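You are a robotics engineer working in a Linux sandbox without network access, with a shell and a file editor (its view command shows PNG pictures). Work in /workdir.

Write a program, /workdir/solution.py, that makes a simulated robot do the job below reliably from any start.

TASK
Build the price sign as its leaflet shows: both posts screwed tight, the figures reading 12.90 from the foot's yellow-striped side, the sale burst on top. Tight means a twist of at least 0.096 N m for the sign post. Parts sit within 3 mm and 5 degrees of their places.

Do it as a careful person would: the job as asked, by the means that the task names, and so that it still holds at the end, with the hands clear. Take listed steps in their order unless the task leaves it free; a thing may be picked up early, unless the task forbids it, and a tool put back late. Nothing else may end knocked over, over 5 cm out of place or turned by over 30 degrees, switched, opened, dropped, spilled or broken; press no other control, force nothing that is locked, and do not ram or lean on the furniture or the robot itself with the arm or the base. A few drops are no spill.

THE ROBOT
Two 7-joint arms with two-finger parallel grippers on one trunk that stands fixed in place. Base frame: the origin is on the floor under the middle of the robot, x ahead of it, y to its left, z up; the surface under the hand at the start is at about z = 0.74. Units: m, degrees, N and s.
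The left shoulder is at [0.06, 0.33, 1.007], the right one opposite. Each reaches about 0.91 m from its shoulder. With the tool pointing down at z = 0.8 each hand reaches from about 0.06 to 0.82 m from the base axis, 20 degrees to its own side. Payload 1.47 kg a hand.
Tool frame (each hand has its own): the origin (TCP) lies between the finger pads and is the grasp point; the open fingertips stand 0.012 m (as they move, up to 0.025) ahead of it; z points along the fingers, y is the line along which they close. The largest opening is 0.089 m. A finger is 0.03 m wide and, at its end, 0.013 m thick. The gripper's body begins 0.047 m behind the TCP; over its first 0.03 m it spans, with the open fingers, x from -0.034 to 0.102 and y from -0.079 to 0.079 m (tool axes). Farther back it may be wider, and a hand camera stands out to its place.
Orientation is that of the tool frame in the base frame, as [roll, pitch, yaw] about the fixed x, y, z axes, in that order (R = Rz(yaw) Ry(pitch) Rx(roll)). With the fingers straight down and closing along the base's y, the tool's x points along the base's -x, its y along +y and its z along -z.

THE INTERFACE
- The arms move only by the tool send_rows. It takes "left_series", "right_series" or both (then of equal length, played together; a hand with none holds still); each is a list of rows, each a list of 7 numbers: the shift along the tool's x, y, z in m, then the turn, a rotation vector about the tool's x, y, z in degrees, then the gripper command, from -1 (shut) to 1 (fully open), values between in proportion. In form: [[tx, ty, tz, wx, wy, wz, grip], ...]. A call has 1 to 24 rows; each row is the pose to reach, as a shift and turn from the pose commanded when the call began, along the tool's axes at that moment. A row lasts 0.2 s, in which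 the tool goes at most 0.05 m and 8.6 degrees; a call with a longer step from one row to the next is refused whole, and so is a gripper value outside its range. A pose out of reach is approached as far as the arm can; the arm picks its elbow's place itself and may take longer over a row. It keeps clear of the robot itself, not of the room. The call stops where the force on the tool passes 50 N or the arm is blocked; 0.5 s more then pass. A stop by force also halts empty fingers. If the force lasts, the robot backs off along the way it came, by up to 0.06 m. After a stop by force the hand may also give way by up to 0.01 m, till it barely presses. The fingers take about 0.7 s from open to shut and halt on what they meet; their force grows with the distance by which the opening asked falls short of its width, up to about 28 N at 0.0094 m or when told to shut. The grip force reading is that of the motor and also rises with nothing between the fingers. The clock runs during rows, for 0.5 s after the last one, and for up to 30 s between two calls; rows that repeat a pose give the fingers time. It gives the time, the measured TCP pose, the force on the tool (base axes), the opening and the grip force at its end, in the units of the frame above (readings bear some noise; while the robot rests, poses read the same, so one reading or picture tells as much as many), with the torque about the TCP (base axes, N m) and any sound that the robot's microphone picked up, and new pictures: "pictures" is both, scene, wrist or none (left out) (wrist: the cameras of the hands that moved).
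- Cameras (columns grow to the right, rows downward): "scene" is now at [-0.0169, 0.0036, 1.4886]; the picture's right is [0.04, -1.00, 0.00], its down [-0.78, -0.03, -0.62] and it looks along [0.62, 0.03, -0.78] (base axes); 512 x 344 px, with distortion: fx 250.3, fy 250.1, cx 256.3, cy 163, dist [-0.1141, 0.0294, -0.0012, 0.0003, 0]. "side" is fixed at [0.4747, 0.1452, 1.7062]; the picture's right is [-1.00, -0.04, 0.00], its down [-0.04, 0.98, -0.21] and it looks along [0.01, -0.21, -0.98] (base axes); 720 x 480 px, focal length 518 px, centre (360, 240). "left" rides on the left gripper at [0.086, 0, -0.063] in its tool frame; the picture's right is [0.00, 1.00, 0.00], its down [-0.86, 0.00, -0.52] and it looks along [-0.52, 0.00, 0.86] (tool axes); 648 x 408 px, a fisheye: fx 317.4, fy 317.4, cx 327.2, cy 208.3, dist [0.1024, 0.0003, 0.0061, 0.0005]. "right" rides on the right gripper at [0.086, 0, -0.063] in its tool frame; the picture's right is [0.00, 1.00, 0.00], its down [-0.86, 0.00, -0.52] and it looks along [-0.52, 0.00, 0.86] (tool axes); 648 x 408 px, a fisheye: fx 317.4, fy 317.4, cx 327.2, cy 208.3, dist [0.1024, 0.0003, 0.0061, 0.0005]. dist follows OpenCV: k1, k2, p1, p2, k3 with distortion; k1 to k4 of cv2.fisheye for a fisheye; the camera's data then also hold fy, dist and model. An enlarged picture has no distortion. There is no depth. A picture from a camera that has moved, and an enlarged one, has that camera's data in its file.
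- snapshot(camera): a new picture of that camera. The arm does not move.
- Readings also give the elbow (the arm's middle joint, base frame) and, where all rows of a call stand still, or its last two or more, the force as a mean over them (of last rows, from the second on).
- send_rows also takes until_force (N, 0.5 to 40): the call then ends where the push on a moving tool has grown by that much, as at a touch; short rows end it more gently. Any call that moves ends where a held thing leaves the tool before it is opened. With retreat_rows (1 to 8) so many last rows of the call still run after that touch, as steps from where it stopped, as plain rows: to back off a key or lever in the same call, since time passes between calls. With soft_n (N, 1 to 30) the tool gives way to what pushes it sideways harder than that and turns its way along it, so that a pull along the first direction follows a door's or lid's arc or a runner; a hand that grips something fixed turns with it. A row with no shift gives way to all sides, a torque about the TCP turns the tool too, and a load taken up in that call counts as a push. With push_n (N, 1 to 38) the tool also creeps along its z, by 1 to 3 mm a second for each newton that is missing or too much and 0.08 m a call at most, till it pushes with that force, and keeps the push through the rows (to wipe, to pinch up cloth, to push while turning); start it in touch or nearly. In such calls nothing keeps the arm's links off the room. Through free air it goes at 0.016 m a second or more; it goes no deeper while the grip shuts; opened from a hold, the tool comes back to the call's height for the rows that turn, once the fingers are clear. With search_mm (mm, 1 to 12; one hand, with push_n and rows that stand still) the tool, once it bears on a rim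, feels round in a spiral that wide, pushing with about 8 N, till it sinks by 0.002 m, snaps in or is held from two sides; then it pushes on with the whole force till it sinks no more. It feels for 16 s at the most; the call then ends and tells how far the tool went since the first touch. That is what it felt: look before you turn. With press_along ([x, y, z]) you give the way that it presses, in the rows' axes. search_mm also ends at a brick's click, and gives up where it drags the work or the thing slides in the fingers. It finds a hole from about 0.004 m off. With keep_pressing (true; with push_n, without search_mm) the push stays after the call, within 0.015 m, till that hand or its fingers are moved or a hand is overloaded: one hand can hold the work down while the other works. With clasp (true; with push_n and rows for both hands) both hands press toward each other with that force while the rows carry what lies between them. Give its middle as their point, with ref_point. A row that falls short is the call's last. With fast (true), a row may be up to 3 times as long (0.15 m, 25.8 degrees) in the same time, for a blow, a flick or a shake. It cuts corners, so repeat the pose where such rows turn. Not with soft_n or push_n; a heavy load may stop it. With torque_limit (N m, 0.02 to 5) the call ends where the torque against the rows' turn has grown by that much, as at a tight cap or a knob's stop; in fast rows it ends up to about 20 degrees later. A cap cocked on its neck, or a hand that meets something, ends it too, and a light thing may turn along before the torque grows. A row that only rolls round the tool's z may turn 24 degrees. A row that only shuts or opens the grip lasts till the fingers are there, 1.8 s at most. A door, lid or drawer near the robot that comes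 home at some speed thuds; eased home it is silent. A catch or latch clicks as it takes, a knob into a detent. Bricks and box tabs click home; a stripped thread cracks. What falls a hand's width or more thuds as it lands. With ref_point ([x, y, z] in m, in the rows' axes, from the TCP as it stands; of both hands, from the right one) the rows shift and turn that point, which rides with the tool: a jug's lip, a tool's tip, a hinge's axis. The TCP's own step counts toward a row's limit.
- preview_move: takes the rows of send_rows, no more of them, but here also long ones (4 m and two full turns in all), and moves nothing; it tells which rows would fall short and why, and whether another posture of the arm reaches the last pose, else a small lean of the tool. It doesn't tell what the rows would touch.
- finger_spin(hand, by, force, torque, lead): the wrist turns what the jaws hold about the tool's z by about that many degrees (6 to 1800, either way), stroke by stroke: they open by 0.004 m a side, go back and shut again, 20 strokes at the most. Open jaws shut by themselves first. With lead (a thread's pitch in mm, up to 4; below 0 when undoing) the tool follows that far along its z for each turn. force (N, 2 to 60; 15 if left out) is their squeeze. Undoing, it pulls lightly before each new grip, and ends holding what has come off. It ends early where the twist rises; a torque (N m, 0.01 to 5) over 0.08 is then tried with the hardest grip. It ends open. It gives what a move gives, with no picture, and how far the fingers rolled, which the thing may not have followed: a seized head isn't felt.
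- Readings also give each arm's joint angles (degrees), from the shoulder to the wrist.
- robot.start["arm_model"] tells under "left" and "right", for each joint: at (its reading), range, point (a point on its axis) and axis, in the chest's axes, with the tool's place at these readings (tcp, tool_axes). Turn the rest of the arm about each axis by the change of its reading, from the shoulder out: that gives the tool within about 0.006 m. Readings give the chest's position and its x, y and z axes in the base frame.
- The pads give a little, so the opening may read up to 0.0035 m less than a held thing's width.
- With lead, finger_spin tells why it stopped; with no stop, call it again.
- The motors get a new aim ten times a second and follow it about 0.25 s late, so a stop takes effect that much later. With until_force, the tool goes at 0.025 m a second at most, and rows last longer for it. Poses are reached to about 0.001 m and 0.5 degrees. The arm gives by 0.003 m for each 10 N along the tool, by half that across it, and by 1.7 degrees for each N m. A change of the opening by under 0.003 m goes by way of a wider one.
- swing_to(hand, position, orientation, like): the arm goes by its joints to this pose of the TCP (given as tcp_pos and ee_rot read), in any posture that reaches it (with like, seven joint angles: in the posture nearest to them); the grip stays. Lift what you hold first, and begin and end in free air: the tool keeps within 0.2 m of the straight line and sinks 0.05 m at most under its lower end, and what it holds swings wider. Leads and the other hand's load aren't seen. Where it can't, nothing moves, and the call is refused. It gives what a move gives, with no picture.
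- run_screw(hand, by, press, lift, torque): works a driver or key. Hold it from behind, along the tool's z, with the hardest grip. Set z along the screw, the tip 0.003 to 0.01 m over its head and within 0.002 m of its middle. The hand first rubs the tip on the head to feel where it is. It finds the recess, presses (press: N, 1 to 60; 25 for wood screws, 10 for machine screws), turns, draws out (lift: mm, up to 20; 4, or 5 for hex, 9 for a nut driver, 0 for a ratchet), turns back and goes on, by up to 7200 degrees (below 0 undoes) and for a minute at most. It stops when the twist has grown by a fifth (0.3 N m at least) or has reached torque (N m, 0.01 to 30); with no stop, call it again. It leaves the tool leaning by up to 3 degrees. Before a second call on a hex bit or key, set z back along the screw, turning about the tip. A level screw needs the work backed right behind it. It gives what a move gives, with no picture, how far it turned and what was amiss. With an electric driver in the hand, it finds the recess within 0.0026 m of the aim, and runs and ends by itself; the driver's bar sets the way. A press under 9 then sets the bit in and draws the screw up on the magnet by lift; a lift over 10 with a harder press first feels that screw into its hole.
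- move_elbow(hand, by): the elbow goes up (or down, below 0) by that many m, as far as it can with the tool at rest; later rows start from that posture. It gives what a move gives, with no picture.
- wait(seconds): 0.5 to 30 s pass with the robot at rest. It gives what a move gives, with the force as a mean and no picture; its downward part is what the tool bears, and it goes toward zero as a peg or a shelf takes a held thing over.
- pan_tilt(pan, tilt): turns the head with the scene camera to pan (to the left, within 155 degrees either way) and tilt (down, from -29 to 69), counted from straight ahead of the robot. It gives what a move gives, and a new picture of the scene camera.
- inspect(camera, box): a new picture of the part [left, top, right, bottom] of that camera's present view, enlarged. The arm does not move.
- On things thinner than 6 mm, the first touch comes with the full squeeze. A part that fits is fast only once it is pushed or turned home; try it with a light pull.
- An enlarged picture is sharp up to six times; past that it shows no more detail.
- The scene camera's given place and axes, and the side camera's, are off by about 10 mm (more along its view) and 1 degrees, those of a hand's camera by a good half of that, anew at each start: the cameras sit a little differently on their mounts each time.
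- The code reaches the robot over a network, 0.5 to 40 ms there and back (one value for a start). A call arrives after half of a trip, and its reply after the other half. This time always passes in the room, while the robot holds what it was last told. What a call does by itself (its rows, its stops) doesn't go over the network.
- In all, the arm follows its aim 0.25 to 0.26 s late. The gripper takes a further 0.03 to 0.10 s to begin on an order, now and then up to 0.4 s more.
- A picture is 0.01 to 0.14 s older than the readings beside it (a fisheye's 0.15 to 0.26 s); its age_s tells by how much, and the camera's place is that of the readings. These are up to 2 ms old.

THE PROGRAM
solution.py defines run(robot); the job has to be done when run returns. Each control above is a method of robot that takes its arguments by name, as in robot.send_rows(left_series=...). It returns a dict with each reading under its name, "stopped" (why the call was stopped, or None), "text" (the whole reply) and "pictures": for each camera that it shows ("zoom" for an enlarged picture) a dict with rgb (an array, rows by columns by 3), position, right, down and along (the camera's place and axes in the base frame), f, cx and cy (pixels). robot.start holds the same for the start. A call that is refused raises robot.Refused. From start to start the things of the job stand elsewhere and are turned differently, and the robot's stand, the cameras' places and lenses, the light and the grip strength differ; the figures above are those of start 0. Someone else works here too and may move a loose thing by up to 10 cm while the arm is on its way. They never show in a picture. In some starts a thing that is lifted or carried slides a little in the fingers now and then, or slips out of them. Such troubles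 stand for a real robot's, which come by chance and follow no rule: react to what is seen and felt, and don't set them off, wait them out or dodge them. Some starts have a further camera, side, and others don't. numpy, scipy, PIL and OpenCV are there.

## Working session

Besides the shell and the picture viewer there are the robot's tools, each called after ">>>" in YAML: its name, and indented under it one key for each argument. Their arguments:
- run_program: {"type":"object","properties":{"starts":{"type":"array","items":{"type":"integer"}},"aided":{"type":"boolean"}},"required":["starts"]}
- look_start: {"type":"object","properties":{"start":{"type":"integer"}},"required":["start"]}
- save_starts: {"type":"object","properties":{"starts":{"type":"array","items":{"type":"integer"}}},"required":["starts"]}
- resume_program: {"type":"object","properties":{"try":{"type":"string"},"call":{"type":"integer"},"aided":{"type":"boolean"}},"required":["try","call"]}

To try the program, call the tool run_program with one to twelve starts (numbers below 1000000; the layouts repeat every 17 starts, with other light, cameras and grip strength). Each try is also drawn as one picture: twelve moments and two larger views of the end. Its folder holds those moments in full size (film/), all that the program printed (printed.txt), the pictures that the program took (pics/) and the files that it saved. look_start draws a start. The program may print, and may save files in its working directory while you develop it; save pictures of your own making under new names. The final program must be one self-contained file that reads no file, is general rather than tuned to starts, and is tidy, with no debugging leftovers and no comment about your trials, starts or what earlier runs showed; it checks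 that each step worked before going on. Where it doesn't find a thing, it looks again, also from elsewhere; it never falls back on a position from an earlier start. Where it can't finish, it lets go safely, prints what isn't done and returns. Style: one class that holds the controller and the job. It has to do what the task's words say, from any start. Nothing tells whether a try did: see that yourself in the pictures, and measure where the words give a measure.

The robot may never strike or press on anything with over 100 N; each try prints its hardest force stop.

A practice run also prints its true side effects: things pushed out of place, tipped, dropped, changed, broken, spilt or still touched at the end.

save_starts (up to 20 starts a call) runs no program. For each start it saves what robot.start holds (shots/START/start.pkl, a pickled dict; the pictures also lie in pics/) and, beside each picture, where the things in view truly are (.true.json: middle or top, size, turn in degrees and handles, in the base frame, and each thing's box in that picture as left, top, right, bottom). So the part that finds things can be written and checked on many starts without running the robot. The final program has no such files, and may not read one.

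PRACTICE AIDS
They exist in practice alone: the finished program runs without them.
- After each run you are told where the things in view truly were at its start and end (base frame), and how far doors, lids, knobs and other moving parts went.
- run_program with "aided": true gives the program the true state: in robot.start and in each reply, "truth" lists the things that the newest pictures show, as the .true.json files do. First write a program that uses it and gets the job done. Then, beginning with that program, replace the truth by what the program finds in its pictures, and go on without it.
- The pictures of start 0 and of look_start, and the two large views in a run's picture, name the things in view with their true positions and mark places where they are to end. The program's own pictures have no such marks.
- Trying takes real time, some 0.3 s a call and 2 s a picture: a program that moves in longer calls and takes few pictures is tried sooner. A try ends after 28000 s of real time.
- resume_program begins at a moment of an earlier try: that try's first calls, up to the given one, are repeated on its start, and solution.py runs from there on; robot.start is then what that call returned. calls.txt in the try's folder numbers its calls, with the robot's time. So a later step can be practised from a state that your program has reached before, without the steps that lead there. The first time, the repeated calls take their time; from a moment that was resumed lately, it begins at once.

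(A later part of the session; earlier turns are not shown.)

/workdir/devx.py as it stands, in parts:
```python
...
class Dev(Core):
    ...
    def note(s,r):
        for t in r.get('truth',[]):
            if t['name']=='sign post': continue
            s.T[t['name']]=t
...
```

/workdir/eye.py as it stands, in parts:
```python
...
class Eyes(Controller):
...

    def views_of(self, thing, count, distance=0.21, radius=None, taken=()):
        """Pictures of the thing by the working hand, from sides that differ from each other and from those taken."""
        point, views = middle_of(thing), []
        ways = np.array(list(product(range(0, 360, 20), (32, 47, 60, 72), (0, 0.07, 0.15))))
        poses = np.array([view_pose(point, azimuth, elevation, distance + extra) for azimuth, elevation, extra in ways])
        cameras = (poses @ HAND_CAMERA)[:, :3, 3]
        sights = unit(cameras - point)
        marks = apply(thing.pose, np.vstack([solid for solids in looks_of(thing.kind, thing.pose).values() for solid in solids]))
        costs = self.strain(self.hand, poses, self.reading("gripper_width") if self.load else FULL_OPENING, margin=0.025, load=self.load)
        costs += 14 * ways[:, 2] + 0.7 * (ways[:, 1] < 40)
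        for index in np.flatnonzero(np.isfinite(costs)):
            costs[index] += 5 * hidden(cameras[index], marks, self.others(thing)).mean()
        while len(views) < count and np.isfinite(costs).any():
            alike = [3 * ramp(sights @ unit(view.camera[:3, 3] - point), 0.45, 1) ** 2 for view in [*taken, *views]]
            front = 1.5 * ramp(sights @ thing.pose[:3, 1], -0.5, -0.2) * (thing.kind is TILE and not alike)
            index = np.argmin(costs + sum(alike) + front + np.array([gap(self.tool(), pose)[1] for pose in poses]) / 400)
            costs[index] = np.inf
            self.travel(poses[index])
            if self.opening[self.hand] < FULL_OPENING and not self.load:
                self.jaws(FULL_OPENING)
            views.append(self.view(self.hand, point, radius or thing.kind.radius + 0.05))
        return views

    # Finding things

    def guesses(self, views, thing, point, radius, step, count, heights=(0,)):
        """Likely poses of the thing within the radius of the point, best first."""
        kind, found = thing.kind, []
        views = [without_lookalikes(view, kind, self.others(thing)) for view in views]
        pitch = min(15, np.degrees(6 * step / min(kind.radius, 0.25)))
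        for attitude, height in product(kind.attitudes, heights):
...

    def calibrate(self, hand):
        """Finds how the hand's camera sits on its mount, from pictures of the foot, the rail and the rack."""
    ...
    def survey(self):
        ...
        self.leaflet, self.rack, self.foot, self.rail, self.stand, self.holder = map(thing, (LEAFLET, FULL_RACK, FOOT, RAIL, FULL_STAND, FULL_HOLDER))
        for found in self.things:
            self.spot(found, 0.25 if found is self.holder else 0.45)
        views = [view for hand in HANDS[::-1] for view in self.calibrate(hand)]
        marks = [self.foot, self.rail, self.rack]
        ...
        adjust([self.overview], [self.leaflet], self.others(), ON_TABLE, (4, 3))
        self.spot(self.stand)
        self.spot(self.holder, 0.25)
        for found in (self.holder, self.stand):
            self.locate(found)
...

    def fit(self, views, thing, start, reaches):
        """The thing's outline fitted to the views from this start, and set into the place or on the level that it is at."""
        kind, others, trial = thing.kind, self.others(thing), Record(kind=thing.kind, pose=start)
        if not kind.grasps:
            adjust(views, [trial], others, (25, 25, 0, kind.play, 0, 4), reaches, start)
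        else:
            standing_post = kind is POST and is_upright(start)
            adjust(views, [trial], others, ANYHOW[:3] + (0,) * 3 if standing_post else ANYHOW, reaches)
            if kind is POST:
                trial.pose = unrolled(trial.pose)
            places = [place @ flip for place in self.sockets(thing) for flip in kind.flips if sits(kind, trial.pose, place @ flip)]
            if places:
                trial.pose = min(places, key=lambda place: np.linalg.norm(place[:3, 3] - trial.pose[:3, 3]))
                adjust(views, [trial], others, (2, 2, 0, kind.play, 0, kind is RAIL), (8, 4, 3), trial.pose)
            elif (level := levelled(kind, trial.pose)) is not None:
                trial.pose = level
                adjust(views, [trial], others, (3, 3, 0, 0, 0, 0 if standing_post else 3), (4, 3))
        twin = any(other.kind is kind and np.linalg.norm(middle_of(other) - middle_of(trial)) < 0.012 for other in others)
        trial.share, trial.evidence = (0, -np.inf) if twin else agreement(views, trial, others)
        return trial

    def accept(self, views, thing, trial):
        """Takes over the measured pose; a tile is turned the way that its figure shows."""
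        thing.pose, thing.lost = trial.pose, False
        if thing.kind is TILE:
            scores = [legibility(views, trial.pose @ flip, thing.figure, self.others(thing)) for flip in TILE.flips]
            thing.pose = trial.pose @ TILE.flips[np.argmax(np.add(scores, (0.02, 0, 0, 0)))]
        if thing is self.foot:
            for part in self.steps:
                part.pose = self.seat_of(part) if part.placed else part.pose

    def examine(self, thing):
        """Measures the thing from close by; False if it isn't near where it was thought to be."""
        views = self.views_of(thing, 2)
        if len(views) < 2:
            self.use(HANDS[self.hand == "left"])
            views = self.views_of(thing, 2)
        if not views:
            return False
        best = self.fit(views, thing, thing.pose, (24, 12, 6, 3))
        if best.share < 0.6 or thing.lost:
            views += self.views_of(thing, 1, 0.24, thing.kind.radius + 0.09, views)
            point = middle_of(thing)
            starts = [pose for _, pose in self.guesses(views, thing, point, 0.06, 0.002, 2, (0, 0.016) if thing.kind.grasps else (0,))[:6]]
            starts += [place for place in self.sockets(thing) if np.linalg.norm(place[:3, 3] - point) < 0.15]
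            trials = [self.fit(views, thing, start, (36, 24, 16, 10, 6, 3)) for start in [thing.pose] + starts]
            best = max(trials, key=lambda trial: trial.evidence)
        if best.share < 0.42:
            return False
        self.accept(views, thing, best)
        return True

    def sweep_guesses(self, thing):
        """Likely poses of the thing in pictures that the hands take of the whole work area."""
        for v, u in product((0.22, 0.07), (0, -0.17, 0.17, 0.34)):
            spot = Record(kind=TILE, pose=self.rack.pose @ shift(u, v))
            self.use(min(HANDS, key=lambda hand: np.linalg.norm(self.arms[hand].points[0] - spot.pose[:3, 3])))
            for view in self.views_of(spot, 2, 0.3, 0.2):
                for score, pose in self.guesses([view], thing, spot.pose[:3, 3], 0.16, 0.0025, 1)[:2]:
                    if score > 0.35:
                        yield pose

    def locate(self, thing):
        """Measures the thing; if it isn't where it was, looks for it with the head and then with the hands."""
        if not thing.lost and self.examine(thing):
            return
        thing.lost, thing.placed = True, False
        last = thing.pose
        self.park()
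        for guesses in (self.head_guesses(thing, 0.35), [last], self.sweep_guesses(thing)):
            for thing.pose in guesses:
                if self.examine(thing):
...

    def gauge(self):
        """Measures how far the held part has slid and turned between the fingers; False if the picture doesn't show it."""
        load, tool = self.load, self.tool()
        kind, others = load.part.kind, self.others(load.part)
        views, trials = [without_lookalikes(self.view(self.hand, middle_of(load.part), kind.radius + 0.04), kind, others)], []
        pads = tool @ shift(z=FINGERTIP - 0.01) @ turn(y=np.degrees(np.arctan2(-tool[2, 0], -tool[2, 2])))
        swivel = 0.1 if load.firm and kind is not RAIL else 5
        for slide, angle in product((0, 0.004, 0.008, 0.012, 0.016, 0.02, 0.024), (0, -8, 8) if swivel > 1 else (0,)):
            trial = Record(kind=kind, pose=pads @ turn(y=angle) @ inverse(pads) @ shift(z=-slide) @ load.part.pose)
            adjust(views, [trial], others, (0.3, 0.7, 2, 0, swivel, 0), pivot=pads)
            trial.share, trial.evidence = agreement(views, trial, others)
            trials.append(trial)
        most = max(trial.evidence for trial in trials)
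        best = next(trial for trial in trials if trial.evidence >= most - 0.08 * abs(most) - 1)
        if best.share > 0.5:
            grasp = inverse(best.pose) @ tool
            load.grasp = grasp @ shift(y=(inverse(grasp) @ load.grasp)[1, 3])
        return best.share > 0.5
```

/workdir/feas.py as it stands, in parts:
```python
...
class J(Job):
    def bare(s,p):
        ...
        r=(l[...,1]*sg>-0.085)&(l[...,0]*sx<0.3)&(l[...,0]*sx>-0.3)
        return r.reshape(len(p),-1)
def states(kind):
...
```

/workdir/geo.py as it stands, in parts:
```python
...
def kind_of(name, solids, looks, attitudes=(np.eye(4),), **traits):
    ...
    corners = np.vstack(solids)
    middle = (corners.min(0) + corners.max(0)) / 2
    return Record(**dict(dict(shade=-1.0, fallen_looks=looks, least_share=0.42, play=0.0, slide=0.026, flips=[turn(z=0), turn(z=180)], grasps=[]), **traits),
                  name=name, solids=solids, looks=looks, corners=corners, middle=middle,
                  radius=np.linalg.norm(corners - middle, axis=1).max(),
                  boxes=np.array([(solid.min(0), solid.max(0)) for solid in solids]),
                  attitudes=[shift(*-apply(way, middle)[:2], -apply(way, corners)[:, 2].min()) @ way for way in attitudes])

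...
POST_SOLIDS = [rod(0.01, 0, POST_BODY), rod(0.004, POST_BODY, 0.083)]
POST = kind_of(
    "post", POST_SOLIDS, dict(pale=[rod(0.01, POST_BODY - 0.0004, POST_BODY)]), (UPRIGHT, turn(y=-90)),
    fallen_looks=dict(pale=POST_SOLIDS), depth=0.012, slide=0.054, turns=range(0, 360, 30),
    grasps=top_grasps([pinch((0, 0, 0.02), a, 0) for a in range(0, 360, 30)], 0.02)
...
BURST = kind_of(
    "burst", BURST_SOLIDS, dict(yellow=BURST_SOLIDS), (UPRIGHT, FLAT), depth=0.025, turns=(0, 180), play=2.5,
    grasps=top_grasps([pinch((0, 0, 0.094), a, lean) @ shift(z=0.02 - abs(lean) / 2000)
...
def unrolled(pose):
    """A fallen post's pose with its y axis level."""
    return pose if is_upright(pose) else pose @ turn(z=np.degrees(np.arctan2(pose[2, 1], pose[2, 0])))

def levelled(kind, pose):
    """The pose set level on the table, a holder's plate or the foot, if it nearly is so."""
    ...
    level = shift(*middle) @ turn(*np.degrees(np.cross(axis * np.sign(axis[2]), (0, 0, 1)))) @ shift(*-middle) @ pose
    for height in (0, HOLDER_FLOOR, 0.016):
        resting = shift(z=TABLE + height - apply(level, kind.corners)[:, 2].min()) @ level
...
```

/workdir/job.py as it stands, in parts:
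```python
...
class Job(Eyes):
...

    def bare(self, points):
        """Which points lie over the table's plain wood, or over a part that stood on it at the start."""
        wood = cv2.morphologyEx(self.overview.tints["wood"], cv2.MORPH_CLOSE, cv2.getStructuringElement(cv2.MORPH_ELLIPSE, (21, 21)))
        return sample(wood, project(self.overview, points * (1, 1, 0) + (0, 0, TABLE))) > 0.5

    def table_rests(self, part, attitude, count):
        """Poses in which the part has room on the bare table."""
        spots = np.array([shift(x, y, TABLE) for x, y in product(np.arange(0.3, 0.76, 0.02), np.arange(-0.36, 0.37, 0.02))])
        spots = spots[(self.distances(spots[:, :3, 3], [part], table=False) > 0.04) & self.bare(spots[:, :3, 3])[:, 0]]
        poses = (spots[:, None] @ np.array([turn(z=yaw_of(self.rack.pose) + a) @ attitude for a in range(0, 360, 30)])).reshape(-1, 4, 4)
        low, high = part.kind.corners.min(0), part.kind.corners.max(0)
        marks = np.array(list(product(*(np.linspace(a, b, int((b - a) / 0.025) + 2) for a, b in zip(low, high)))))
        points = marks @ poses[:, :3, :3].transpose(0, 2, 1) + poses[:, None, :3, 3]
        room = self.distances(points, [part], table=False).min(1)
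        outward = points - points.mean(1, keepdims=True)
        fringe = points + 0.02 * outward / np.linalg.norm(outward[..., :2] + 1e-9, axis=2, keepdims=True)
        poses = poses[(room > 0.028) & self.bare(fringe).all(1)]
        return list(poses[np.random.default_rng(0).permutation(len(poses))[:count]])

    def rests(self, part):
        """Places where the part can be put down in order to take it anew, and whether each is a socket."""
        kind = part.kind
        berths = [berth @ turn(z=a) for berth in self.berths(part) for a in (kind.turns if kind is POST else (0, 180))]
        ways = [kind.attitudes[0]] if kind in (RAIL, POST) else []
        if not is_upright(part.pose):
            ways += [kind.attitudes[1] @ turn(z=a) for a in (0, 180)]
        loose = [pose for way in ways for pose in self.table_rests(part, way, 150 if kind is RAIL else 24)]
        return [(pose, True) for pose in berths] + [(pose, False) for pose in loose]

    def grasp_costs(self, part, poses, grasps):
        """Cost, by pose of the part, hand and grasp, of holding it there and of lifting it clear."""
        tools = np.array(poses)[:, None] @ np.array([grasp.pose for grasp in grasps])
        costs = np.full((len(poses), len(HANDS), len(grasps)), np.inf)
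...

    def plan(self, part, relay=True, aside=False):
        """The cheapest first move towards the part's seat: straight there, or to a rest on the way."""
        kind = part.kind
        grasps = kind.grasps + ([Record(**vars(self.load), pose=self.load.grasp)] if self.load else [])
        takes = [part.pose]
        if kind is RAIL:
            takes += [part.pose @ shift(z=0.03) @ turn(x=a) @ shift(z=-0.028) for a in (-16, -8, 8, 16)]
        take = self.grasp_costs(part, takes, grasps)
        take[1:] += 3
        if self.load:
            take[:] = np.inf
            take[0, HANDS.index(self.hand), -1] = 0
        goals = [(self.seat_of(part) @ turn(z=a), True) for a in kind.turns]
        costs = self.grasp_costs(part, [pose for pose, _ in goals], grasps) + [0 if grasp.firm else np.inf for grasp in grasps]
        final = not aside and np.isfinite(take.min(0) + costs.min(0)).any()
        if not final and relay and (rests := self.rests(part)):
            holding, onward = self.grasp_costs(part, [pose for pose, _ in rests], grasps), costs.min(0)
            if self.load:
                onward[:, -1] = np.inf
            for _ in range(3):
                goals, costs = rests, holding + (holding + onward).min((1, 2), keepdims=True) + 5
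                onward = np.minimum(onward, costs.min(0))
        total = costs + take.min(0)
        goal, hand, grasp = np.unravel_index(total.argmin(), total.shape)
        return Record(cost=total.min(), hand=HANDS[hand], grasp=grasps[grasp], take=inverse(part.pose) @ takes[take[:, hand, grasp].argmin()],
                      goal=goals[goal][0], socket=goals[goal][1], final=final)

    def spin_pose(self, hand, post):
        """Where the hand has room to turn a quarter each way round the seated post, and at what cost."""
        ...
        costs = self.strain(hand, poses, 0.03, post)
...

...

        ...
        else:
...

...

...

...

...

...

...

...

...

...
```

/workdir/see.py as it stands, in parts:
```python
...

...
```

```bash
cd /workdir && cat > t1.py <<'EOF'
from ed import *
sub('geo.py','''POST = kind_of(''','''POST_GLEAM = [rod(0.0079, 0.0005, 0.0695, 0.0032), rod(0.0032, POST_BODY, 0.082, 0.0013)]  # a lying post mirrors the ceiling here
POST = kind_of(''')
sub('geo.py','fallen_looks=dict(pale=POST_SOLIDS)','fallen_looks=dict(pale=POST_GLEAM)')
sub('geo.py','''"""A fallen post's pose with its y axis level."""''','''"""A fallen post's pose with its x axis on top."""''')

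# ---- eye
swap('eye.py','    def views_of(','    # Finding things','''    def views_of(self, thing, count, distance=0.21, radius=None, taken=()):
        """Pictures of the thing by the working hand, from sides that differ from each other and from those taken."""
        point, views = middle_of(thing), []
        ways = np.array(list(product(range(0, 360, 20), (32, 47, 60, 72), (0, 0.07, 0.15))))
        poses = np.array([view_pose(point, azimuth, elevation, distance + extra) for azimuth, elevation, extra in ways])
        cameras = (poses @ HAND_CAMERA)[:, :3, 3]
        sights = unit(cameras - point)
        looks = looks_of(thing.kind, thing.pose)
        marks = apply(thing.pose, np.vstack([solid for solids in looks.values() for solid in solids]))
        costs = self.strain(self.hand, poses, self.reading("gripper_width") if self.load else FULL_OPENING, margin=0.025, load=self.load)
        costs += 14 * ways[:, 2] + 0.7 * (ways[:, 1] < 40)
        if thing.kind in (TILE, BURST):
            costs += 1.5 * ramp(np.abs(sights @ thing.pose[:3, 1]), 0.35, 0.1)
        for index in np.flatnonzero(np.isfinite(costs)):
            costs[index] += 5 * hidden(cameras[index], marks, self.others(thing)).mean()
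            if "pale" in looks:
                backdrop = marks - sights[index] * (marks[:, 2:] - TABLE) / sights[index, 2]
                costs[index] += 1.5 * hidden(cameras[index], backdrop, [self.leaflet]).mean()
        while len(views) < count and np.isfinite(costs).any():
            alike = [3 * ramp(sights @ unit(view.camera[:3, 3] - point), 0.45, 1) ** 2 for view in [*taken, *views]]
            front = 1.5 * ramp(sights @ thing.pose[:3, 1], -0.5, -0.2) * (thing.kind is TILE and not alike)
            index = np.argmin(costs + sum(alike) + front + np.array([gap(self.tool(), pose)[1] for pose in poses]) / 400)
            costs[index] = np.inf
            if self.travel(poses[index]):
                if self.opening[self.hand] < FULL_OPENING and not self.load:
                    self.jaws(FULL_OPENING)
                views.append(self.view(self.hand, point, radius or thing.kind.radius + 0.05))
        return views

''')
swap('eye.py','    def guesses(','    def calibrate(','''    def guesses(self, views, thing, point, radius, step, count):
        """Likely poses of the thing within the radius of the point, with their scores, best first."""
        kind, found = thing.kind, []
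        views = [without_lookalikes(view, kind, self.others(thing)) for view in views]
        pitch = min(15, np.degrees(6 * step / min(kind.radius, 0.25)))
        for attitude, height in product(kind.attitudes, (0, 0.016) if kind.grasps else (0,)):
            round_about = kind is POST and is_upright(attitude)
            poses = [shift(*point[:2], TABLE + height) @ turn(z=a) @ attitude for a in np.arange(0, 360, 360 if round_about else pitch)]
            for _, pose in search(views, kind, poses, radius, step, count):
                spot = pose @ inverse(attitude)
                found += search(views, kind, [spot @ turn(z=a * pitch / 2) @ attitude for a in range(-3, 4)], 7 * step, 0.6 * step)
        return sorted(found, key=lambda guess: -guess[0])

    def spot(self, thing):
        """Takes the thing's place from the head's overview, or from a look to either side if that doesn't show it."""
        thing.lost = True
        for pan in (0, 25, -25):
            point = np.array([0.55, pan / 100, TABLE])
            if pan:
                self.turn_head(pan, 48)
            view = self.view("scene", point, 0.6) if pan else self.overview
            score, thing.pose = self.guesses([view], thing, point, 0.45, 0.004, 3)[0]
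            if score > 0.4:
                thing.lost = False
                return
        raise Mishap(f"the {thing.kind.name} is not to be seen")

    def patches(self, point):
        """Spots that cover the work area, the nearest to the point first."""
        spots = np.array([(x, y, TABLE) for x, y in product(np.arange(0.3, 1, 0.16), np.arange(-0.56, 0.6, 0.16))])
        spots = spots[self.outside(spots) < 0.12]
        return spots[np.argsort(np.linalg.norm(spots - point, axis=1))]

    def likely(self, thing, guesses, least, count):
        """The best of the guesses that lie in the work area, one for each spot."""
        chosen = []
        for score, pose in sorted(guesses, key=lambda guess: -guess[0]):
            middle = apply(pose, thing.kind.middle)
            if score > least and self.outside(middle) < 0.15 and all(np.linalg.norm(middle - other) > 0.035 for other, _ in chosen):
                chosen.append((middle, pose))
        return [pose for _, pose in chosen[:count]]

    def head_guesses(self, thing, spots, count):
        """Likely poses of the thing in close looks that the head takes at these spots."""
        self.park()
        self.turn_head(0, 48)
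        guesses = [guess for spot in spots for guess in self.guesses([self.view("scene", spot, thing.kind.radius + 0.15)], thing, spot, 0.11, 0.0025, 2)]
        yield from self.likely(thing, guesses, 0.3, count)

    def hand_guesses(self, thing, spots):
        """Likely poses of the thing in pictures that the hands take of these spots."""
        for spot in spots:
            self.use(min(HANDS, key=lambda hand: np.linalg.norm(self.arms[hand].points[0] - spot)))
            views = self.views_of(Record(kind=RAIL, pose=shift(*spot)), 2, 0.3, 0.2)
            yield from self.likely(thing, [guess for view in views for guess in self.guesses([view], thing, spot, 0.13, 0.0025, 1)], 0.35, 2)

''')
sub('eye.py','''        for found in self.things:
            self.spot(found, 0.25 if found is self.holder else 0.45)
''','''        for found in self.things[:-1]:
            self.spot(found)
        self.holder.pose = self.rack.pose
        self.holder.pose = next(self.head_guesses(self.holder, self.patches(middle_of(self.rack)), 1), self.rack.pose)
        self.holder.lost = False
''')
sub('eye.py','''        self.spot(self.stand)
        self.spot(self.holder, 0.25)
''','''        self.spot(self.stand)
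        self.holder.lost = True
''')
swap('eye.py','    def fit(','    def accept(','''    def fit(self, views, thing, start, reaches):
        """The thing's outline fitted to the views from this start, and set into the place or on the level that it is at."""
        kind, others, trial = thing.kind, self.others(thing), Record(kind=thing.kind, pose=start)

        def rated(trial, favour=0.0):
            twin = any(other.kind is kind and np.linalg.norm(middle_of(other) - middle_of(trial)) < 0.012 for other in others)
            trial.share, trial.evidence = (0, -np.inf) if twin else agreement(views, trial, others, favour)
            return trial

        def socketed(pose):
            places = [place @ flip for place in self.sockets(thing) for flip in kind.flips if sits(kind, pose, place @ flip)]
            if not places:
                return None
            held = Record(kind=kind, pose=min(places, key=lambda place: np.linalg.norm(place[:3, 3] - pose[:3, 3])))
            adjust(views, [held], others, (2, 2, 0, kind.play, 0, kind is RAIL), (12, 8, 4, 3), held.pose)
            return rated(held, 0.1)

        if not kind.grasps:
            adjust(views, [trial], others, (25, 25, 0, kind.play, 0, 4), reaches, start)
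            return rated(trial)
        standing_post = kind is POST and is_upright(start)
        adjust(views, [trial], others, ANYHOW[:3] + (0,) * 3 if standing_post else ANYHOW, reaches)
        if kind is POST:
            trial.pose = unrolled(trial.pose)
        if held := socketed(trial.pose):
            return held
        if (level := levelled(kind, trial.pose)) is not None:
            trial.pose = level
            adjust(views, [trial], others, (3, 3, 0, 0, 0, 0 if standing_post else 3), (4, 3))
        return max(filter(None, (rated(trial), socketed(start))), key=lambda trial: trial.evidence)

''')
swap('eye.py','    def examine(','    def gauge(','''    def examine(self, thing):
        """Measures the thing from close by; False if it isn't near where it was thought to be."""
        views = self.views_of(thing, 2)
        if len(views) < 2 and not self.load:
            self.use(HANDS[self.hand == "left"])
            views += self.views_of(thing, 2 - len(views), taken=views)
        if not views:
            return False
        best = self.fit(views, thing, thing.pose, (24, 12, 6, 3))
        if best.share < 0.6 or thing.lost or gap(best.pose, thing.pose)[0] > 0.004:
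            views += self.views_of(thing, 1, 0.24, thing.kind.radius + 0.09, views)
            point = middle_of(thing)
            starts = [pose for _, pose in self.guesses(views, thing, point, 0.08, 0.002, 2)[:6]]
            starts += [place for place in self.sockets(thing) if np.linalg.norm(place[:3, 3] - point) < 0.15]
            trials = [self.fit(views, thing, start, (36, 24, 16, 10, 6, 3)) for start in [thing.pose, best.pose] + starts]
            best = max(trials, key=lambda trial: trial.evidence)
        if best.share < thing.kind.least_share:
            return False
        self.accept(views, thing, best)
        return True

    def locate(self, thing):
        """Measures the thing; if it isn't where it was, looks for it with the head and then with the hands."""
        if not thing.lost and self.examine(thing):
            return
        thing.lost, thing.placed = True, False
        last, spots = thing.pose, self.patches(middle_of(thing))
        for guesses in (self.head_guesses(thing, spots, 2), [last], self.hand_guesses(thing, spots)):
            for thing.pose in guesses:
                if self.examine(thing):
                    return
        raise Unfinished(f"the {thing.kind.name} cannot be found")

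    def glance(self, thing):
        """Refines the thing's place by a picture from where the hand is; returns how well the picture bears that place out."""
        view = self.view(self.hand, middle_of(thing), thing.kind.radius + 0.04)
        trial, others = Record(kind=thing.kind, pose=thing.pose), self.others(thing)
        adjust([view], [trial], others, (1, 1, 0, 0, 0, 0.5) if thing.placed else (4, 4, 0, 0, 0, 2))
        share = agreement([view], trial, others)[0] * (gap(trial.pose, thing.pose)[0] < 0.004)
        if share > 0.62:
            self.accept([view], thing, trial)
        return share

    def confirm(self, thing):
        """Checks that the thing has stayed in its place; after a closer look, a poor picture of it will do."""
        thing.doubted = self.glance(thing) < (0.25 if thing.doubted else 0.62)
        if thing.doubted:
            raise Mishap(f"the {thing.kind.name} is not where it was")

''')
swap('eye.py','    def gauge(',None,'''    def gauge(self):
        """Measures how far the held part has slid and turned between the fingers, if the picture shows it."""
        load, tool = self.load, self.tool()
        kind, others = load.part.kind, self.others(load.part)
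        view, trials = self.view(self.hand, middle_of(load.part), kind.radius + 0.04), []
        views = [view if kind is POST else without_lookalikes(view, kind, others)]
        pads = tool @ shift(z=FINGERTIP - 0.01) @ turn(y=np.degrees(np.arctan2(-tool[2, 0], -tool[2, 2])))
        swivel = 0.1 if load.firm and kind is not RAIL or kind is POST else 5
        for slide, angle in product(np.arange(0, kind.slide, 0.003), (0, -8, 8) if swivel > 1 else (0,)):
            trial = Record(kind=kind, pose=pads @ turn(y=angle) @ inverse(pads) @ shift(z=-slide) @ load.part.pose)
            adjust(views, [trial], others, (0.3, 0.7, 2, 0, swivel, 0), pivot=pads)
            trial.share, trial.evidence = agreement(views, trial, others)
            trials.append(trial)
        most = max(trial.evidence for trial in trials)
        best = next(trial for trial in trials if trial.evidence >= most - 0.08 * abs(most) - 1)
        if best.share > 0.5:
            grasp = inverse(best.pose) @ tool
            load.grasp = grasp @ shift(y=(inverse(grasp) @ load.grasp)[1, 3])
        return best.share > 0.5
''')
sub('see.py','def agreement(views, part, others):','def agreement(views, part, others, favour=0.0):')
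sub('see.py','borne_out - 0.35 * len(found)','borne_out - (0.35 - favour) * len(found)')
EOF
python t1.py; cat > t1.py <<'EOF'
from rp import *
from feas import J
ims=[]
for f in sorted(glob.glob('runs/01[68]*/snap/*conf_foot*')):
    j,t,vs=load(f,J)
    if not j.load or j.load.part.kind is not POST: continue
    j.view=lambda *a:vs[0]; g=j.load.grasp; r=j.gauge(); part=j.load.part; p=j.tool()@inverse(j.load.grasp)
    c=[x for x in j.fresh if x['name']=='sign post']; x=min(c,key=lambda x:np.linalg.norm(x['centre']-middle_of(part)))
    tr=Record(kind=POST,pose=p)
    print(f[5:26],r,'slide %.1f'%((j.load.grasp-g)[2,3]*1000),'true %.1f'%((middle_of(part)-x['centre'])[2]*1000),x['tilt'],'err',(middle_of(tr)-x['centre'])*1000,np.round(agreement(vs,tr,j.others(part)),2),len(edges(vs[0],tr,j.others(part),2)))
EOF
python t1.py
```

```text
016_start1/snap/012_c False slide 0.0 true 0.3 0 err [-0.088 -0.294  0.3  ] [ 0.04 -2.7 ] 9
016_start1/snap/013_c False slide 0.0 true -0.5 1 err [-1.001 -0.791 -0.5  ] [ 0.06 -2.37] 9
016_start1/snap/015_c False slide 0.0 true -0.7 1 err [-0.904 -0.505 -0.7  ] [ 0.08 -2.18] 9
016_start1/snap/018_c False slide 0.0 true -0.7 0 err [-0.1 -0.7 -0.7] [0. 0.] 0
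016_start38/snap/016_ False slide 0.0 true -0.1 1 err [-0.111  0.104 -0.1  ] [ 0.08 -4.05] 16
016_start38/snap/019_ True slide -0.3 true -0.5 0 err [ 0.047  0.035 -0.196] [0.71 8.25] 17
016_start39/snap/006_ False slide 0.0 true -0.6 0 err [-1.294  0.102 -0.6  ] [ 0.26 -0.42] 14
016_start39/snap/009_ False slide 0.0 true -0.3 0 err [ 0.004 -0.396 -0.3  ] [ 0.08 -3.32] 13
016_start41/snap/008_ False slide 0.0 true -0.2 0 err [ 0.7  0.3 -0.2] [ 0.  -3.5] 10
016_start41/snap/011_ True slide 2.9 true 1.8 2 err [ 1.749  0.983 -1.147] [0.61 4.88] 12
016_start45/snap/012_ True slide -0.0 true -0.2 0 err [-1.161 -0.195 -0.189] [0.74 8.83] 17
016_start45/snap/015_ True slide -0.0 true 0.6 3 err [-0.19  -0.169  0.616] [0.44 2.95] 19
016_start50/snap/017_ False slide 0.0 true 22.7 2 err [ 0.795  1.103 22.7  ] [ 0.11 -3.09] 14
016_start50/snap/020_ False slide 0.0 true -0.3 0 err [-1.  -0.1 -0.3] [ 0.21 -1.  ] 12
018_start38/snap/011_ False slide 0.0 true -0.5 2 err [ 1.301  1.109 -0.5  ] [0.39 1.93] 18
018_start38/snap/014_ False slide 0.0 true 0.1 0 err [-0.304  0.108  0.1  ] [ 0.   -3.15] 9
018_start39/snap/006_ False slide 0.0 true 43.9 16 err [ 5.825  3.601 43.9  ] [ 0.   -5.18] 15
018_start39/snap/007_ False slide 0.0 true 38.7 39 err [15.304  4.608 38.7  ] [ 0.03 -4.43] 14
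018_start39/snap/012_ False slide 0.0 true -0.1 0 err [-0.09  -0.391 -0.1  ] [0.34 0.95] 14
018_start39/snap/015_ False slide 0.0 true -0.7 0 err [ 1.309 -1.191 -0.7  ] [ 0.08 -3.25] 13
018_start39/snap/036_ True slide 0.0 true 0.4 0 err [-0.386  0.386  0.395] [0.54 4.05] 13
018_start4/snap/011_c False slide 0.0 true -0.5 0 err [ 0.086  0.598 -0.5  ] [ 0.14 -3.44] 18
018_start4/snap/014_c False slide 0.0 true -0.6 0 err [-0.309  0.392 -0.6  ] [0. 0.] 0
018_start41/snap/008_ False slide 0.0 true -0.6 0 err [ 0.312  0.206 -0.6  ] [ 0.21 -1.22] 13
018_start43/snap/011_ False slide 0.0 true -1.0 0 err [ 0.093 -0.583 -1.   ] [ 0.12 -2.9 ] 14
018_start45/snap/011_ True slide 0.8 true 0.5 0 err [-0.806  0.3   -0.285] [0.72 8.08] 16
018_start45/snap/014_ False slide 0.0 true 0.5 0 err [-0.402 -0.092  0.5  ] [0.46 2.68] 12
018_start50/snap/011_ False slide 0.0 true -0.5 0 err [ 0.495  1.303 -0.5  ] [ 0.03 -4.33] 14
018_start50/snap/014_ True slide 18.2 true 22.8 4 err [ 0.237 -1.65   4.646] [0.5  3.45] 13
018_start50/snap/015_ True slide 37.6 true 39.9 0 err [-0.458 -0.746  2.322] [0.59 4.15] 10
018_start50/snap/019_ True slide 15.6 true 3.4 15 err [ -2.565  -4.335 -12.239] [0.56 4.22] 12
```

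```bash
cd /workdir && cat > t1.py <<'EOF'
from ed import *
sub('geo.py',' slide=0.026,','')
sub('geo.py',' slide=0.054,','')
sub('eye.py','''        view, trials = self.view(self.hand, middle_of(load.part), kind.radius + 0.04), []
        views = [view if kind is POST else without_lookalikes(view, kind, others)]
''','''        views, trials = [without_lookalikes(self.view(self.hand, middle_of(load.part), kind.radius + 0.04), kind, others)], []
''')
sub('eye.py',' or kind is POST else 5',' else 5')
sub('eye.py','np.arange(0, kind.slide, 0.003)','np.arange(0, 0.034, 0.004)')

swap('job.py','    def bare(','    def grasp_costs(','''    def bare(self, points):
        """Which points lie over the table's plain wood, or over a part that stood on it at the start."""
        wood = cv2.morphologyEx(self.overview.tints["wood"], cv2.MORPH_CLOSE, cv2.getStructuringElement(cv2.MORPH_ELLIPSE, (21, 21)))
        ground = points * (1, 1, 0) + (0, 0, TABLE)
        return (sample(wood, project(self.overview, ground)).reshape(points.shape[:-1]) > 0.5) & (self.outside(ground) < 0.068)

    def table_rests(self, part, attitude, count):
        """Poses in which the part has room on the bare table, mostly near by."""
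        margin = 0.028 if is_upright(attitude) else 0.008
        spots = np.array([shift(x, y, TABLE) for x, y in product(np.arange(0.3, 0.8, 0.02), np.arange(-0.36, 0.37, 0.02))])
        spots = spots[(self.distances(spots[:, :3, 3], [part], table=False) > margin + 0.01) & self.bare(spots[:, :3, 3])]
        poses = (spots[:, None] @ np.array([turn(z=yaw_of(self.rack.pose) + a) @ attitude for a in range(0, 360, 30)])).reshape(-1, 4, 4)
        points = part.kind.marks @ poses[:, :3, :3].transpose(0, 2, 1) + poses[:, None, :3, 3]
        outward = points - points.mean(1, keepdims=True)
        fringe = points + 0.7 * margin * outward / np.linalg.norm(outward[..., :2] + 1e-9, axis=2, keepdims=True)
        poses = poses[(self.distances(points, [part], table=False).min(1) > margin) & self.bare(fringe).all(1)]
        order = np.linalg.norm(poses[:, :3, 3] - part.pose[:3, 3], axis=1) + np.random.default_rng(0).exponential(1.5, len(poses))
        return list(poses[order.argsort()[:count]])

    def rests(self, part):
        """Places where the part can be put down in order to take it anew, and whether each is a socket."""
        kind = part.kind
        berths = [berth @ turn(z=a) for berth in self.berths(part) for a in (kind.turns if kind is POST else (0, 180))]
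        if kind is POST and self.load and self.load.misfits:
            berths = []
        ways = [kind.attitudes[0]] if kind in (RAIL, POST) else []
        if not is_upright(part.pose):
            ways += [kind.attitudes[1] @ turn(z=a) for a in (0, 180)]
        loose = [pose for way in ways for pose in self.table_rests(part, way, 150 if kind is RAIL and is_upright(way) else 36)]
        return [(pose, True) for pose in berths] + [(pose, False) for pose in loose]

''')
swap('job.py','    def plan(','    def spin_pose(','''    def plan(self, part, relay=True, aside=False):
        """The cheapest first move towards the part's seat: straight there, or to a rest on the way."""
        kind = part.kind
        grasps = kind.grasps + ([Record(**vars(self.load), pose=self.load.grasp)] if self.load else [])
        takes = [part.pose]
        if kind is RAIL and is_upright(part.pose):
            takes += [part.pose @ shift(z=0.03) @ turn(x=a) @ shift(z=-0.028) for a in (-16, -8, 8, 16)]
        take = self.grasp_costs(part, takes, grasps)
        take[1:] += 3
        if self.load:
            take[:] = np.inf
            take[0, HANDS.index(self.hand), -1] = 0
        goals = [(self.seat_of(part) @ turn(z=a), True) for a in kind.turns]
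        costs = self.grasp_costs(part, [pose for pose, _ in goals], grasps) + [0 if grasp.firm else np.inf for grasp in grasps]
        onward = costs.min(0)
        final = not aside and np.isfinite(take.min(0) + onward).any()
        if not final and relay and (goals := self.rests(part) or goals):
            poses = np.array([pose for pose, _ in goals])
            holding = self.grasp_costs(part, poses, grasps) + 2 * np.linalg.norm(poses[:, :3, 3] - part.pose[:3, 3], axis=1)[:, None, None]
            if self.load:
                onward[:, -1] = np.inf
            for _ in range(3):
                costs = holding + (holding + onward).min((1, 2), keepdims=True) + 5
                onward = np.minimum(onward, costs.min(0))
        total = costs + take.min(0)
        goal, hand, grasp = np.unravel_index(total.argmin(), total.shape)
        return Record(cost=total.min(), hand=HANDS[hand], grasp=grasps[grasp], take=inverse(part.pose) @ takes[take[:, hand, grasp].argmin()],
                      goal=goals[goal][0], socket=goals[goal][1], final=final, onward=onward)

    def slides(self, part):
        """Poses to which a lying part can be slid in a straight line, on what it lies on or down from that to the table."""
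        marks = apply(part.pose, part.kind.marks)
        marks[:, 2] = np.maximum(marks[:, 2], middle_of(part)[2] + 0.001)
        least = min(0.002, self.distances(marks, [part], table=False).min() - 0.0004)
        attitude = min(part.kind.attitudes, key=lambda way: -np.abs(way[2, :3] @ part.pose[2, :3]))
        for heading in range(0, 360, 20):
            for length in np.arange(0.015, 0.2, 0.015):
                way = turn(z=heading)[:3, 0] * length
                if self.distances(marks + way, [part], table=False).min() < least:
                    break
                pose = shift(*way) @ part.pose
                ground = (marks + way) * (1, 1, 0) + (0, 0, TABLE + 0.003)
                if self.distances(ground, [part], table=False).min() > 0:
                    if not self.bare(ground).all():
                        continue
                    pose = shift(z=TABLE + apply(attitude, part.kind.middle)[2] - middle_of(part)[2]) @ laid_level(part.kind, pose)
                elif self.distances(apply(pose, [part.kind.weight]) - (0, 0, 0.006), [part], table=False)[0] > 0:
                    continue
                yield pose

    def best_slide(self, part, onward):
        """A way to slide the part under the shut fingertips to where it can be taken, or at least has more room."""
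        poses = np.array(list(self.slides(part)) or [part.pose])
        ways = (poses[:, :3, :3] @ part.kind.middle + poses[:, :3, 3] - middle_of(part)) * (1, 1, 0)
        takes = self.grasp_costs(part, poses, part.kind.grasps)
        options = np.isfinite(takes + onward).sum((1, 2)) + 0.05 * np.isfinite(takes).sum((1, 2))
        costs = np.minimum((takes + onward).min((1, 2)), 60) + 12 / (0.5 + options) + 15 * np.linalg.norm(ways, axis=1)
        top = apply(part.pose, part.kind.weight) + (0, 0, np.abs(part.pose[2, :3]) @ np.ptp(part.kind.corners, axis=0).min(keepdims=True).repeat(3) / 2)
        leans = np.array(list(product(range(0, 360, 20), (0, -20, 20, -35, 35, -50, 50, -65, 65))))
        presses = np.array([pinch(top + turn(z=a)[:3, 0] * 0.0125 * np.sign(lean) * np.cos(np.radians(lean))
                                  + (0, 0, 0.0125 * np.sin(np.radians(abs(lean)))), a, lean) for a, lean in leans])
        lost, part.lost = part.lost, True
        try:
            first = [self.strain(hand, presses, 0) + self.strain(hand, presses @ shift(z=-0.04), 0) + np.abs(leans[:, 1]) / 40 for hand in HANDS]
            for way in ways[costs.argsort()[:30]]:
                strains = np.array([cost + sum(self.strain(hand, shift(*way * share) @ presses, 0) for share in (0.3, 0.6, 1))
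                                    for hand, cost in zip(HANDS, first)])
                if np.isfinite(strains).any() and way.any():
                    hand, press = np.unravel_index(strains.argmin(), strains.shape)
                    return Record(hand=HANDS[hand], press=presses[press], way=way)
        finally:
            part.lost = lost
        return None

''')
swap('job.py','    def grip(','    def at_seat(','''    def grip(self, thing, grasp_at, width, opening):
        """Comes down on the thing and shuts the fingers on it; grasp_at gives the tool's pose for the thing as it stands."""
        self.jaws(opening)
        self.reach(shift(z=0.035) @ grasp_at() @ shift(z=-0.02))
        if thing in (self.foot, self.rail):
            self.confirm(thing)
        goal = grasp_at()
        self.settle(shift(z=0.01) @ goal @ shift(z=-0.02))
        if self.line(goal, 0.005, until_force=4):
            self.rise(0.001)
        else:
            self.settle(goal)
        if gap(self.tool(), goal)[0] > 0.005 or abs(self.jaws(0) - width) > 0.003:
            raise Mishap(f"the fingers missed the {thing.kind.name}")

    def withdraw(self):
        """Takes the open fingers back off the part and up."""
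        self.line(self.tool() @ shift(z=-0.02), 0.01)
        self.rise(0.04)

    def take(self, part, move):
        grasp = move.grasp
        self.grip(part, lambda: part.pose @ move.take @ grasp.pose, grasp.width, grasp.opening)
        self.load = Record(part=part, grasp=grasp.pose, width=grasp.width, opening=grasp.opening, firm=grasp.firm, misfits=0)
        self.rise(part.kind.depth + HOVER)

    def lower(self, part, move, place):
        """Lets the held part down into the place, feeling for the opening if it meets the rim; returns whether it is in."""
        goal = place @ self.load.grasp
        depth = part.kind.depth if move.socket else 0
        above, below = shift(z=depth + 0.003) @ goal, shift(z=-0.025) @ goal
        if not self.line(above, 0.005, until_force=3):
            self.settle(above)
            self.line(below, 0.002, until_force=3)
        if not move.socket:
            return True
        bottom = goal[2, 3] + THREAD * (part.kind is POST and move.final)
        entered = bottom + 0.003 if part.kind is RAIL else above[2, 3] - 0.006
        if bottom + 0.002 < self.tool()[2, 3] < above[2, 3] + 0.001:
            self.line(below, 0.002, until_force=4)
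        height = self.tool()[2, 3]
        if height > above[2, 3] + 0.001:
            self.load.grasp = shift(z=height - above[2, 3] + 0.003) @ self.load.grasp
            self.load.misfits += 2 * (part.kind is POST)
        elif height > entered:
            stopped = self.rows([self.tool()] * 2, push_n=6, search_mm=4, press_along=(-self.tool()[2, :3]).tolist())
            return self.tool()[2, 3] < entered or part.kind is not RAIL and "sank" in (stopped or "")
        return height < entered

    def put(self, part, move):
        """Carries the held part to the move's goal and lets go of it there, if it goes in."""
        load, place = self.load, move.goal
        turned = inverse(self.seat_of(part)) @ place @ turn(z=(0, 0.7, -0.7)[load.misfits % 3])
        hover = shift(z=part.kind.depth + HOVER)
        self.reach(shift(z=0.025 * (part.kind is POST and load.firm)) @ hover @ place @ load.grasp)
        if move.final:
            self.confirm(self.foot)
            if part.base is self.rail:
                self.glance(self.rail)
            place = self.seat_of(part) @ turned
        if part.kind is not POST:
            self.gauge()
        self.settle(hover @ place @ load.grasp)
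        if not self.lower(part, move, place) and load.misfits < 5:
            load.misfits += 1
            return self.rise(part.kind.depth + HOVER)
        part.pose, self.load = place, None
        self.jaws(min(load.opening, load.width + 0.012))
        if part.kind is POST and move.final:
            self.screw(part)
        self.withdraw()

    def screw(self, post):
        """Turns the post, which stands between the open fingers, till it is tight."""
        pose = self.spin_pose(self.hand, post)[1]
        pose[:2, 3] = self.tool()[:2, 3]
        if self.swing(shift(z=self.tool()[2, 3] - pose[2, 3]) @ pose):
            self.settle(pose)
        for _ in range(2):
            stopped = self.call("finger_spin", hand=self.hand, by=1440, lead=1.25, torque=0.14)["stopped"]
            post.tight = "torque" in (stopped or "")
            if post.tight:
                break
        self.jaws(0.036)

    def tighten(self, post):
        """Screws in a post that stands loose on its stud."""
        self.use(min(HANDS, key=lambda hand: self.spin_pose(hand, post)[0]))
        self.grip(post, lambda: self.spin_pose(self.hand, post)[1], 0.02, 0.036)
        self.jaws(0.032)
        self.screw(post)
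        self.withdraw()

    def slide(self, part, onward):
        """Slides a lying part that the fingers cannot take to a better place."""
        move = None if self.load or is_upright(part.pose) else self.best_slide(part, onward)
        if move is None:
            raise Unfinished(f"the {part.kind.name} cannot be brought to its place")
        self.use(move.hand)
        self.jaws(0)
        self.reach(move.press @ shift(z=-0.04))
        self.settle(move.press @ shift(z=-0.012))
        if self.line(shift(z=-0.008) @ move.press, 0.002, until_force=2):
            path = between(self.tool(), shift(*move.way) @ self.tool(), 0.01)
            self.rows(path, push_n=3, press_along=(-self.tool()[2, :3]).tolist())
            part.pose = shift(*move.way) @ part.pose
        self.rise(0.004)
        self.withdraw()

''')
swap('job.py','    def advance(','    def draw_foot_near(','''    def advance(self, part, aside=False):
        """Moves the part into its seat, or one step towards it."""
        if not self.load:
            if not part.lost:
                self.use(self.plan(part, aside=aside).hand)
            if self.check(part):
                return
        if not self.load and part.kind is POST and self.at_seat(part):
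            self.tighten(part)
        else:
            move = self.plan(part, aside=aside)
            if np.isinf(move.cost):
                return self.slide(part, move.onward)
            self.use(move.hand)
            if not self.load:
                self.take(part, move)
            self.put(part, move)
            if self.load or not move.final:
                return
        if not self.check(part):
            raise Mishap(f"the {part.kind.name} is not in its place")

''')
sub('job.py','''        self.jaws(0.03)
        self.rise(0.05)
        self.foot.pose''','''        self.jaws(0.03)
        self.withdraw()
        self.foot.pose''')
sub('job.py','''            if part.placed:
                self.check(part)''','''            if part.placed and not self.load:
                self.check(part)''')
sub('job.py','''        if not self.load:
            self.set_down()
        self.rise(0.05)
''','''        if self.load:
            self.rise(0.03)
        else:
            self.set_down()
''')
sub('job.py','''        self.jaws(self.reading("gripper_width") + 0.014)
''','''        self.jaws(self.reading("gripper_width") + 0.014)
        if self.tool()[2, 3] < TABLE + 0.25:
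            self.withdraw()
''')
sub('job.py','aside=self.load.misfit or','aside=self.load.misfits >= 3 or')
sub('job.py','range(60)','range(90)')
swap('job.py','    def run(self)',None,'''    def run(self):
        try:
            self.build()
            print("The sign is built.")
        except Unfinished as reason:
            missing = [f"{part.kind.name} {getattr(part, 'figure', '')}".strip() for part in self.steps if not part.placed]
            print(f"Not done, because {reason}. Still to be fitted: {', '.join(missing) or 'everything'}.")
            with suppress(self.robot.Refused):
                self.set_down()
        with suppress(Mishap, self.robot.Refused):
            self.park()
''')
sub('geo.py','''    middle = (corners.min(0) + corners.max(0)) / 2
''','''    middle = (corners.min(0) + corners.max(0)) / 2
    boxes = np.array([(solid.min(0), solid.max(0)) for solid in solids])
    marks = np.vstack([list(product(*(np.linspace(a, b, int((b - a) / 0.015) + 2) for a, b in zip(*boxes[0])))), corners])
''')
sub('geo.py','''                  boxes=np.array([(solid.min(0), solid.max(0)) for solid in solids]),
''','''                  boxes=boxes, marks=np.unique(marks.round(4), axis=0),
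''')
sub('geo.py','least_share=0.42, play=0.0,','least_share=0.42, weight=middle, play=0.0,')
sub('geo.py','depth=0.025, turns=(0, 180), play=2.5,','depth=0.025, turns=(0, 180), play=2.5, weight=np.array([0, 0, 0.087]),')
swap('geo.py','def levelled(','    for height in','''def laid_level(kind, pose):
    """The pose turned about the thing's middle till its steepest axis is plumb."""
    axis = pose[:3, np.argmax(np.abs(pose[2, :3]))]
    middle = apply(pose, kind.middle)
    return shift(*middle) @ turn(*np.degrees(np.cross(axis * np.sign(axis[2]), (0, 0, 1)))) @ shift(*-middle) @ pose


def levelled(kind, pose):
    """The pose set level on the table, a holder's plate or the foot, if it nearly is so."""
    level = laid_level(kind, pose)
''')
sub('feas.py',"return r.reshape(len(p),-1)","return r&(s.outside(p)<.068)")
sub('rp.py',"    j.fresh=d","    j.barred=getattr(j,'barred',{h:[] for h in HANDS})\n    j.fresh=d")
EOF
python t1.py; python - <<'EOF'
import sys; sys.path.insert(0,'/workdir')
from job import *
for k in (POST,RAIL,TILE,BURST): print(k.name,len(k.marks),len(k.grasps))
EOF
cat > feas2.py <<'EOF'
from feas import *
rng=np.random.default_rng(int(sys.argv[2])); out=[]
for f,j,t in states(sys.argv[1]):
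    home=t.pose
    for k in range(int(sys.argv[3])):
        t.pose=home; p=fallen(j,t,rng)
        if p is None: continue
        t.pose=p; t0=time.time(); hist=[]
        for n in range(4):
            m=j.plan(t)
            if np.isfinite(m.cost): break
            s=j.best_slide(t,m.onward)
            if s is None: hist.append('none'); break
            hist.append((s.way*1000).round()[:2].tolist())
            t.pose=min(j.slides(t),key=lambda q:np.linalg.norm((apply(q,t.kind.middle)-middle_of(t)-s.way)[:2]))
        out.append((m.cost,len(hist)))
        if hist and (len(hist)>1 or np.isinf(m.cost)): print(f.split('/')[-3],nm(t),'%.0f'%m.cost,hist,'foot frame',(inverse(j.foot.pose)@p@np.r_[t.kind.middle,1])[:3]*1000,'%.1fs'%(time.time()-t0),flush=True)
out=np.array(out); print(sys.argv[1],len(out),'inf',np.isinf(out[:,0]).mean(),'slid',(out[:,1]>0).mean(),'two relays',(np.isfinite(out[:,0])&(out[:,0]>24)).mean())
EOF
(timeout 560 python feas2.py burst 1 3 > /tmp/b.txt 2>&1 &) ; timeout 560 python feas2.py rail 1 3; cat /tmp/b.txt
```

```text
post 94 68
rail 175 26
tile 40 88
burst 72 58
015_start2 rail inf ['none'] foot frame [-17.174  -0.933  27.   ] 5.5s
015_start3 rail inf ['none'] foot frame [-6.854 -9.664 27.   ] 5.0s
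016_start1 rail inf [[56.0, 21.0], [-7.0, 13.0], [-11.0, 10.0], [-11.0, 10.0]] foot frame [-14.516  28.413  27.   ] 12.7s
016_start39 rail inf ['none'] foot frame [-1.649 -9.169 27.   ] 4.3s
016_start50 rail inf ['none'] foot frame [-0.637 25.134 27.   ] 3.7s
016_start50 rail inf ['none'] foot frame [ 7.286 16.731 27.   ] 3.5s
rail 21 inf 0.2857142857142857 slid 0.5238095238095238 two relays 0.09523809523809523
015_start2 burst inf ['none'] foot frame [-0.717 18.007 18.2  ] 3.1s
015_start3 burst inf ['none'] foot frame [-40.982  22.889  18.2  ] 3.0s
016_start41 burst inf [[15.0, 0.0], [-3.0, 15.0], [-14.0, -5.0], [15.0, 0.0]] foot frame [21.956 19.052 18.2  ] 8.3s
016_start41 burst inf ['none'] foot frame [14.548 30.881 18.2  ] 3.1s
016_start50 burst inf ['none'] foot frame [ 36.61  -15.653  18.2  ] 3.0s
burst 21 inf 0.23809523809523808 slid 0.5238095238095238 two relays 0.3333333333333333
```

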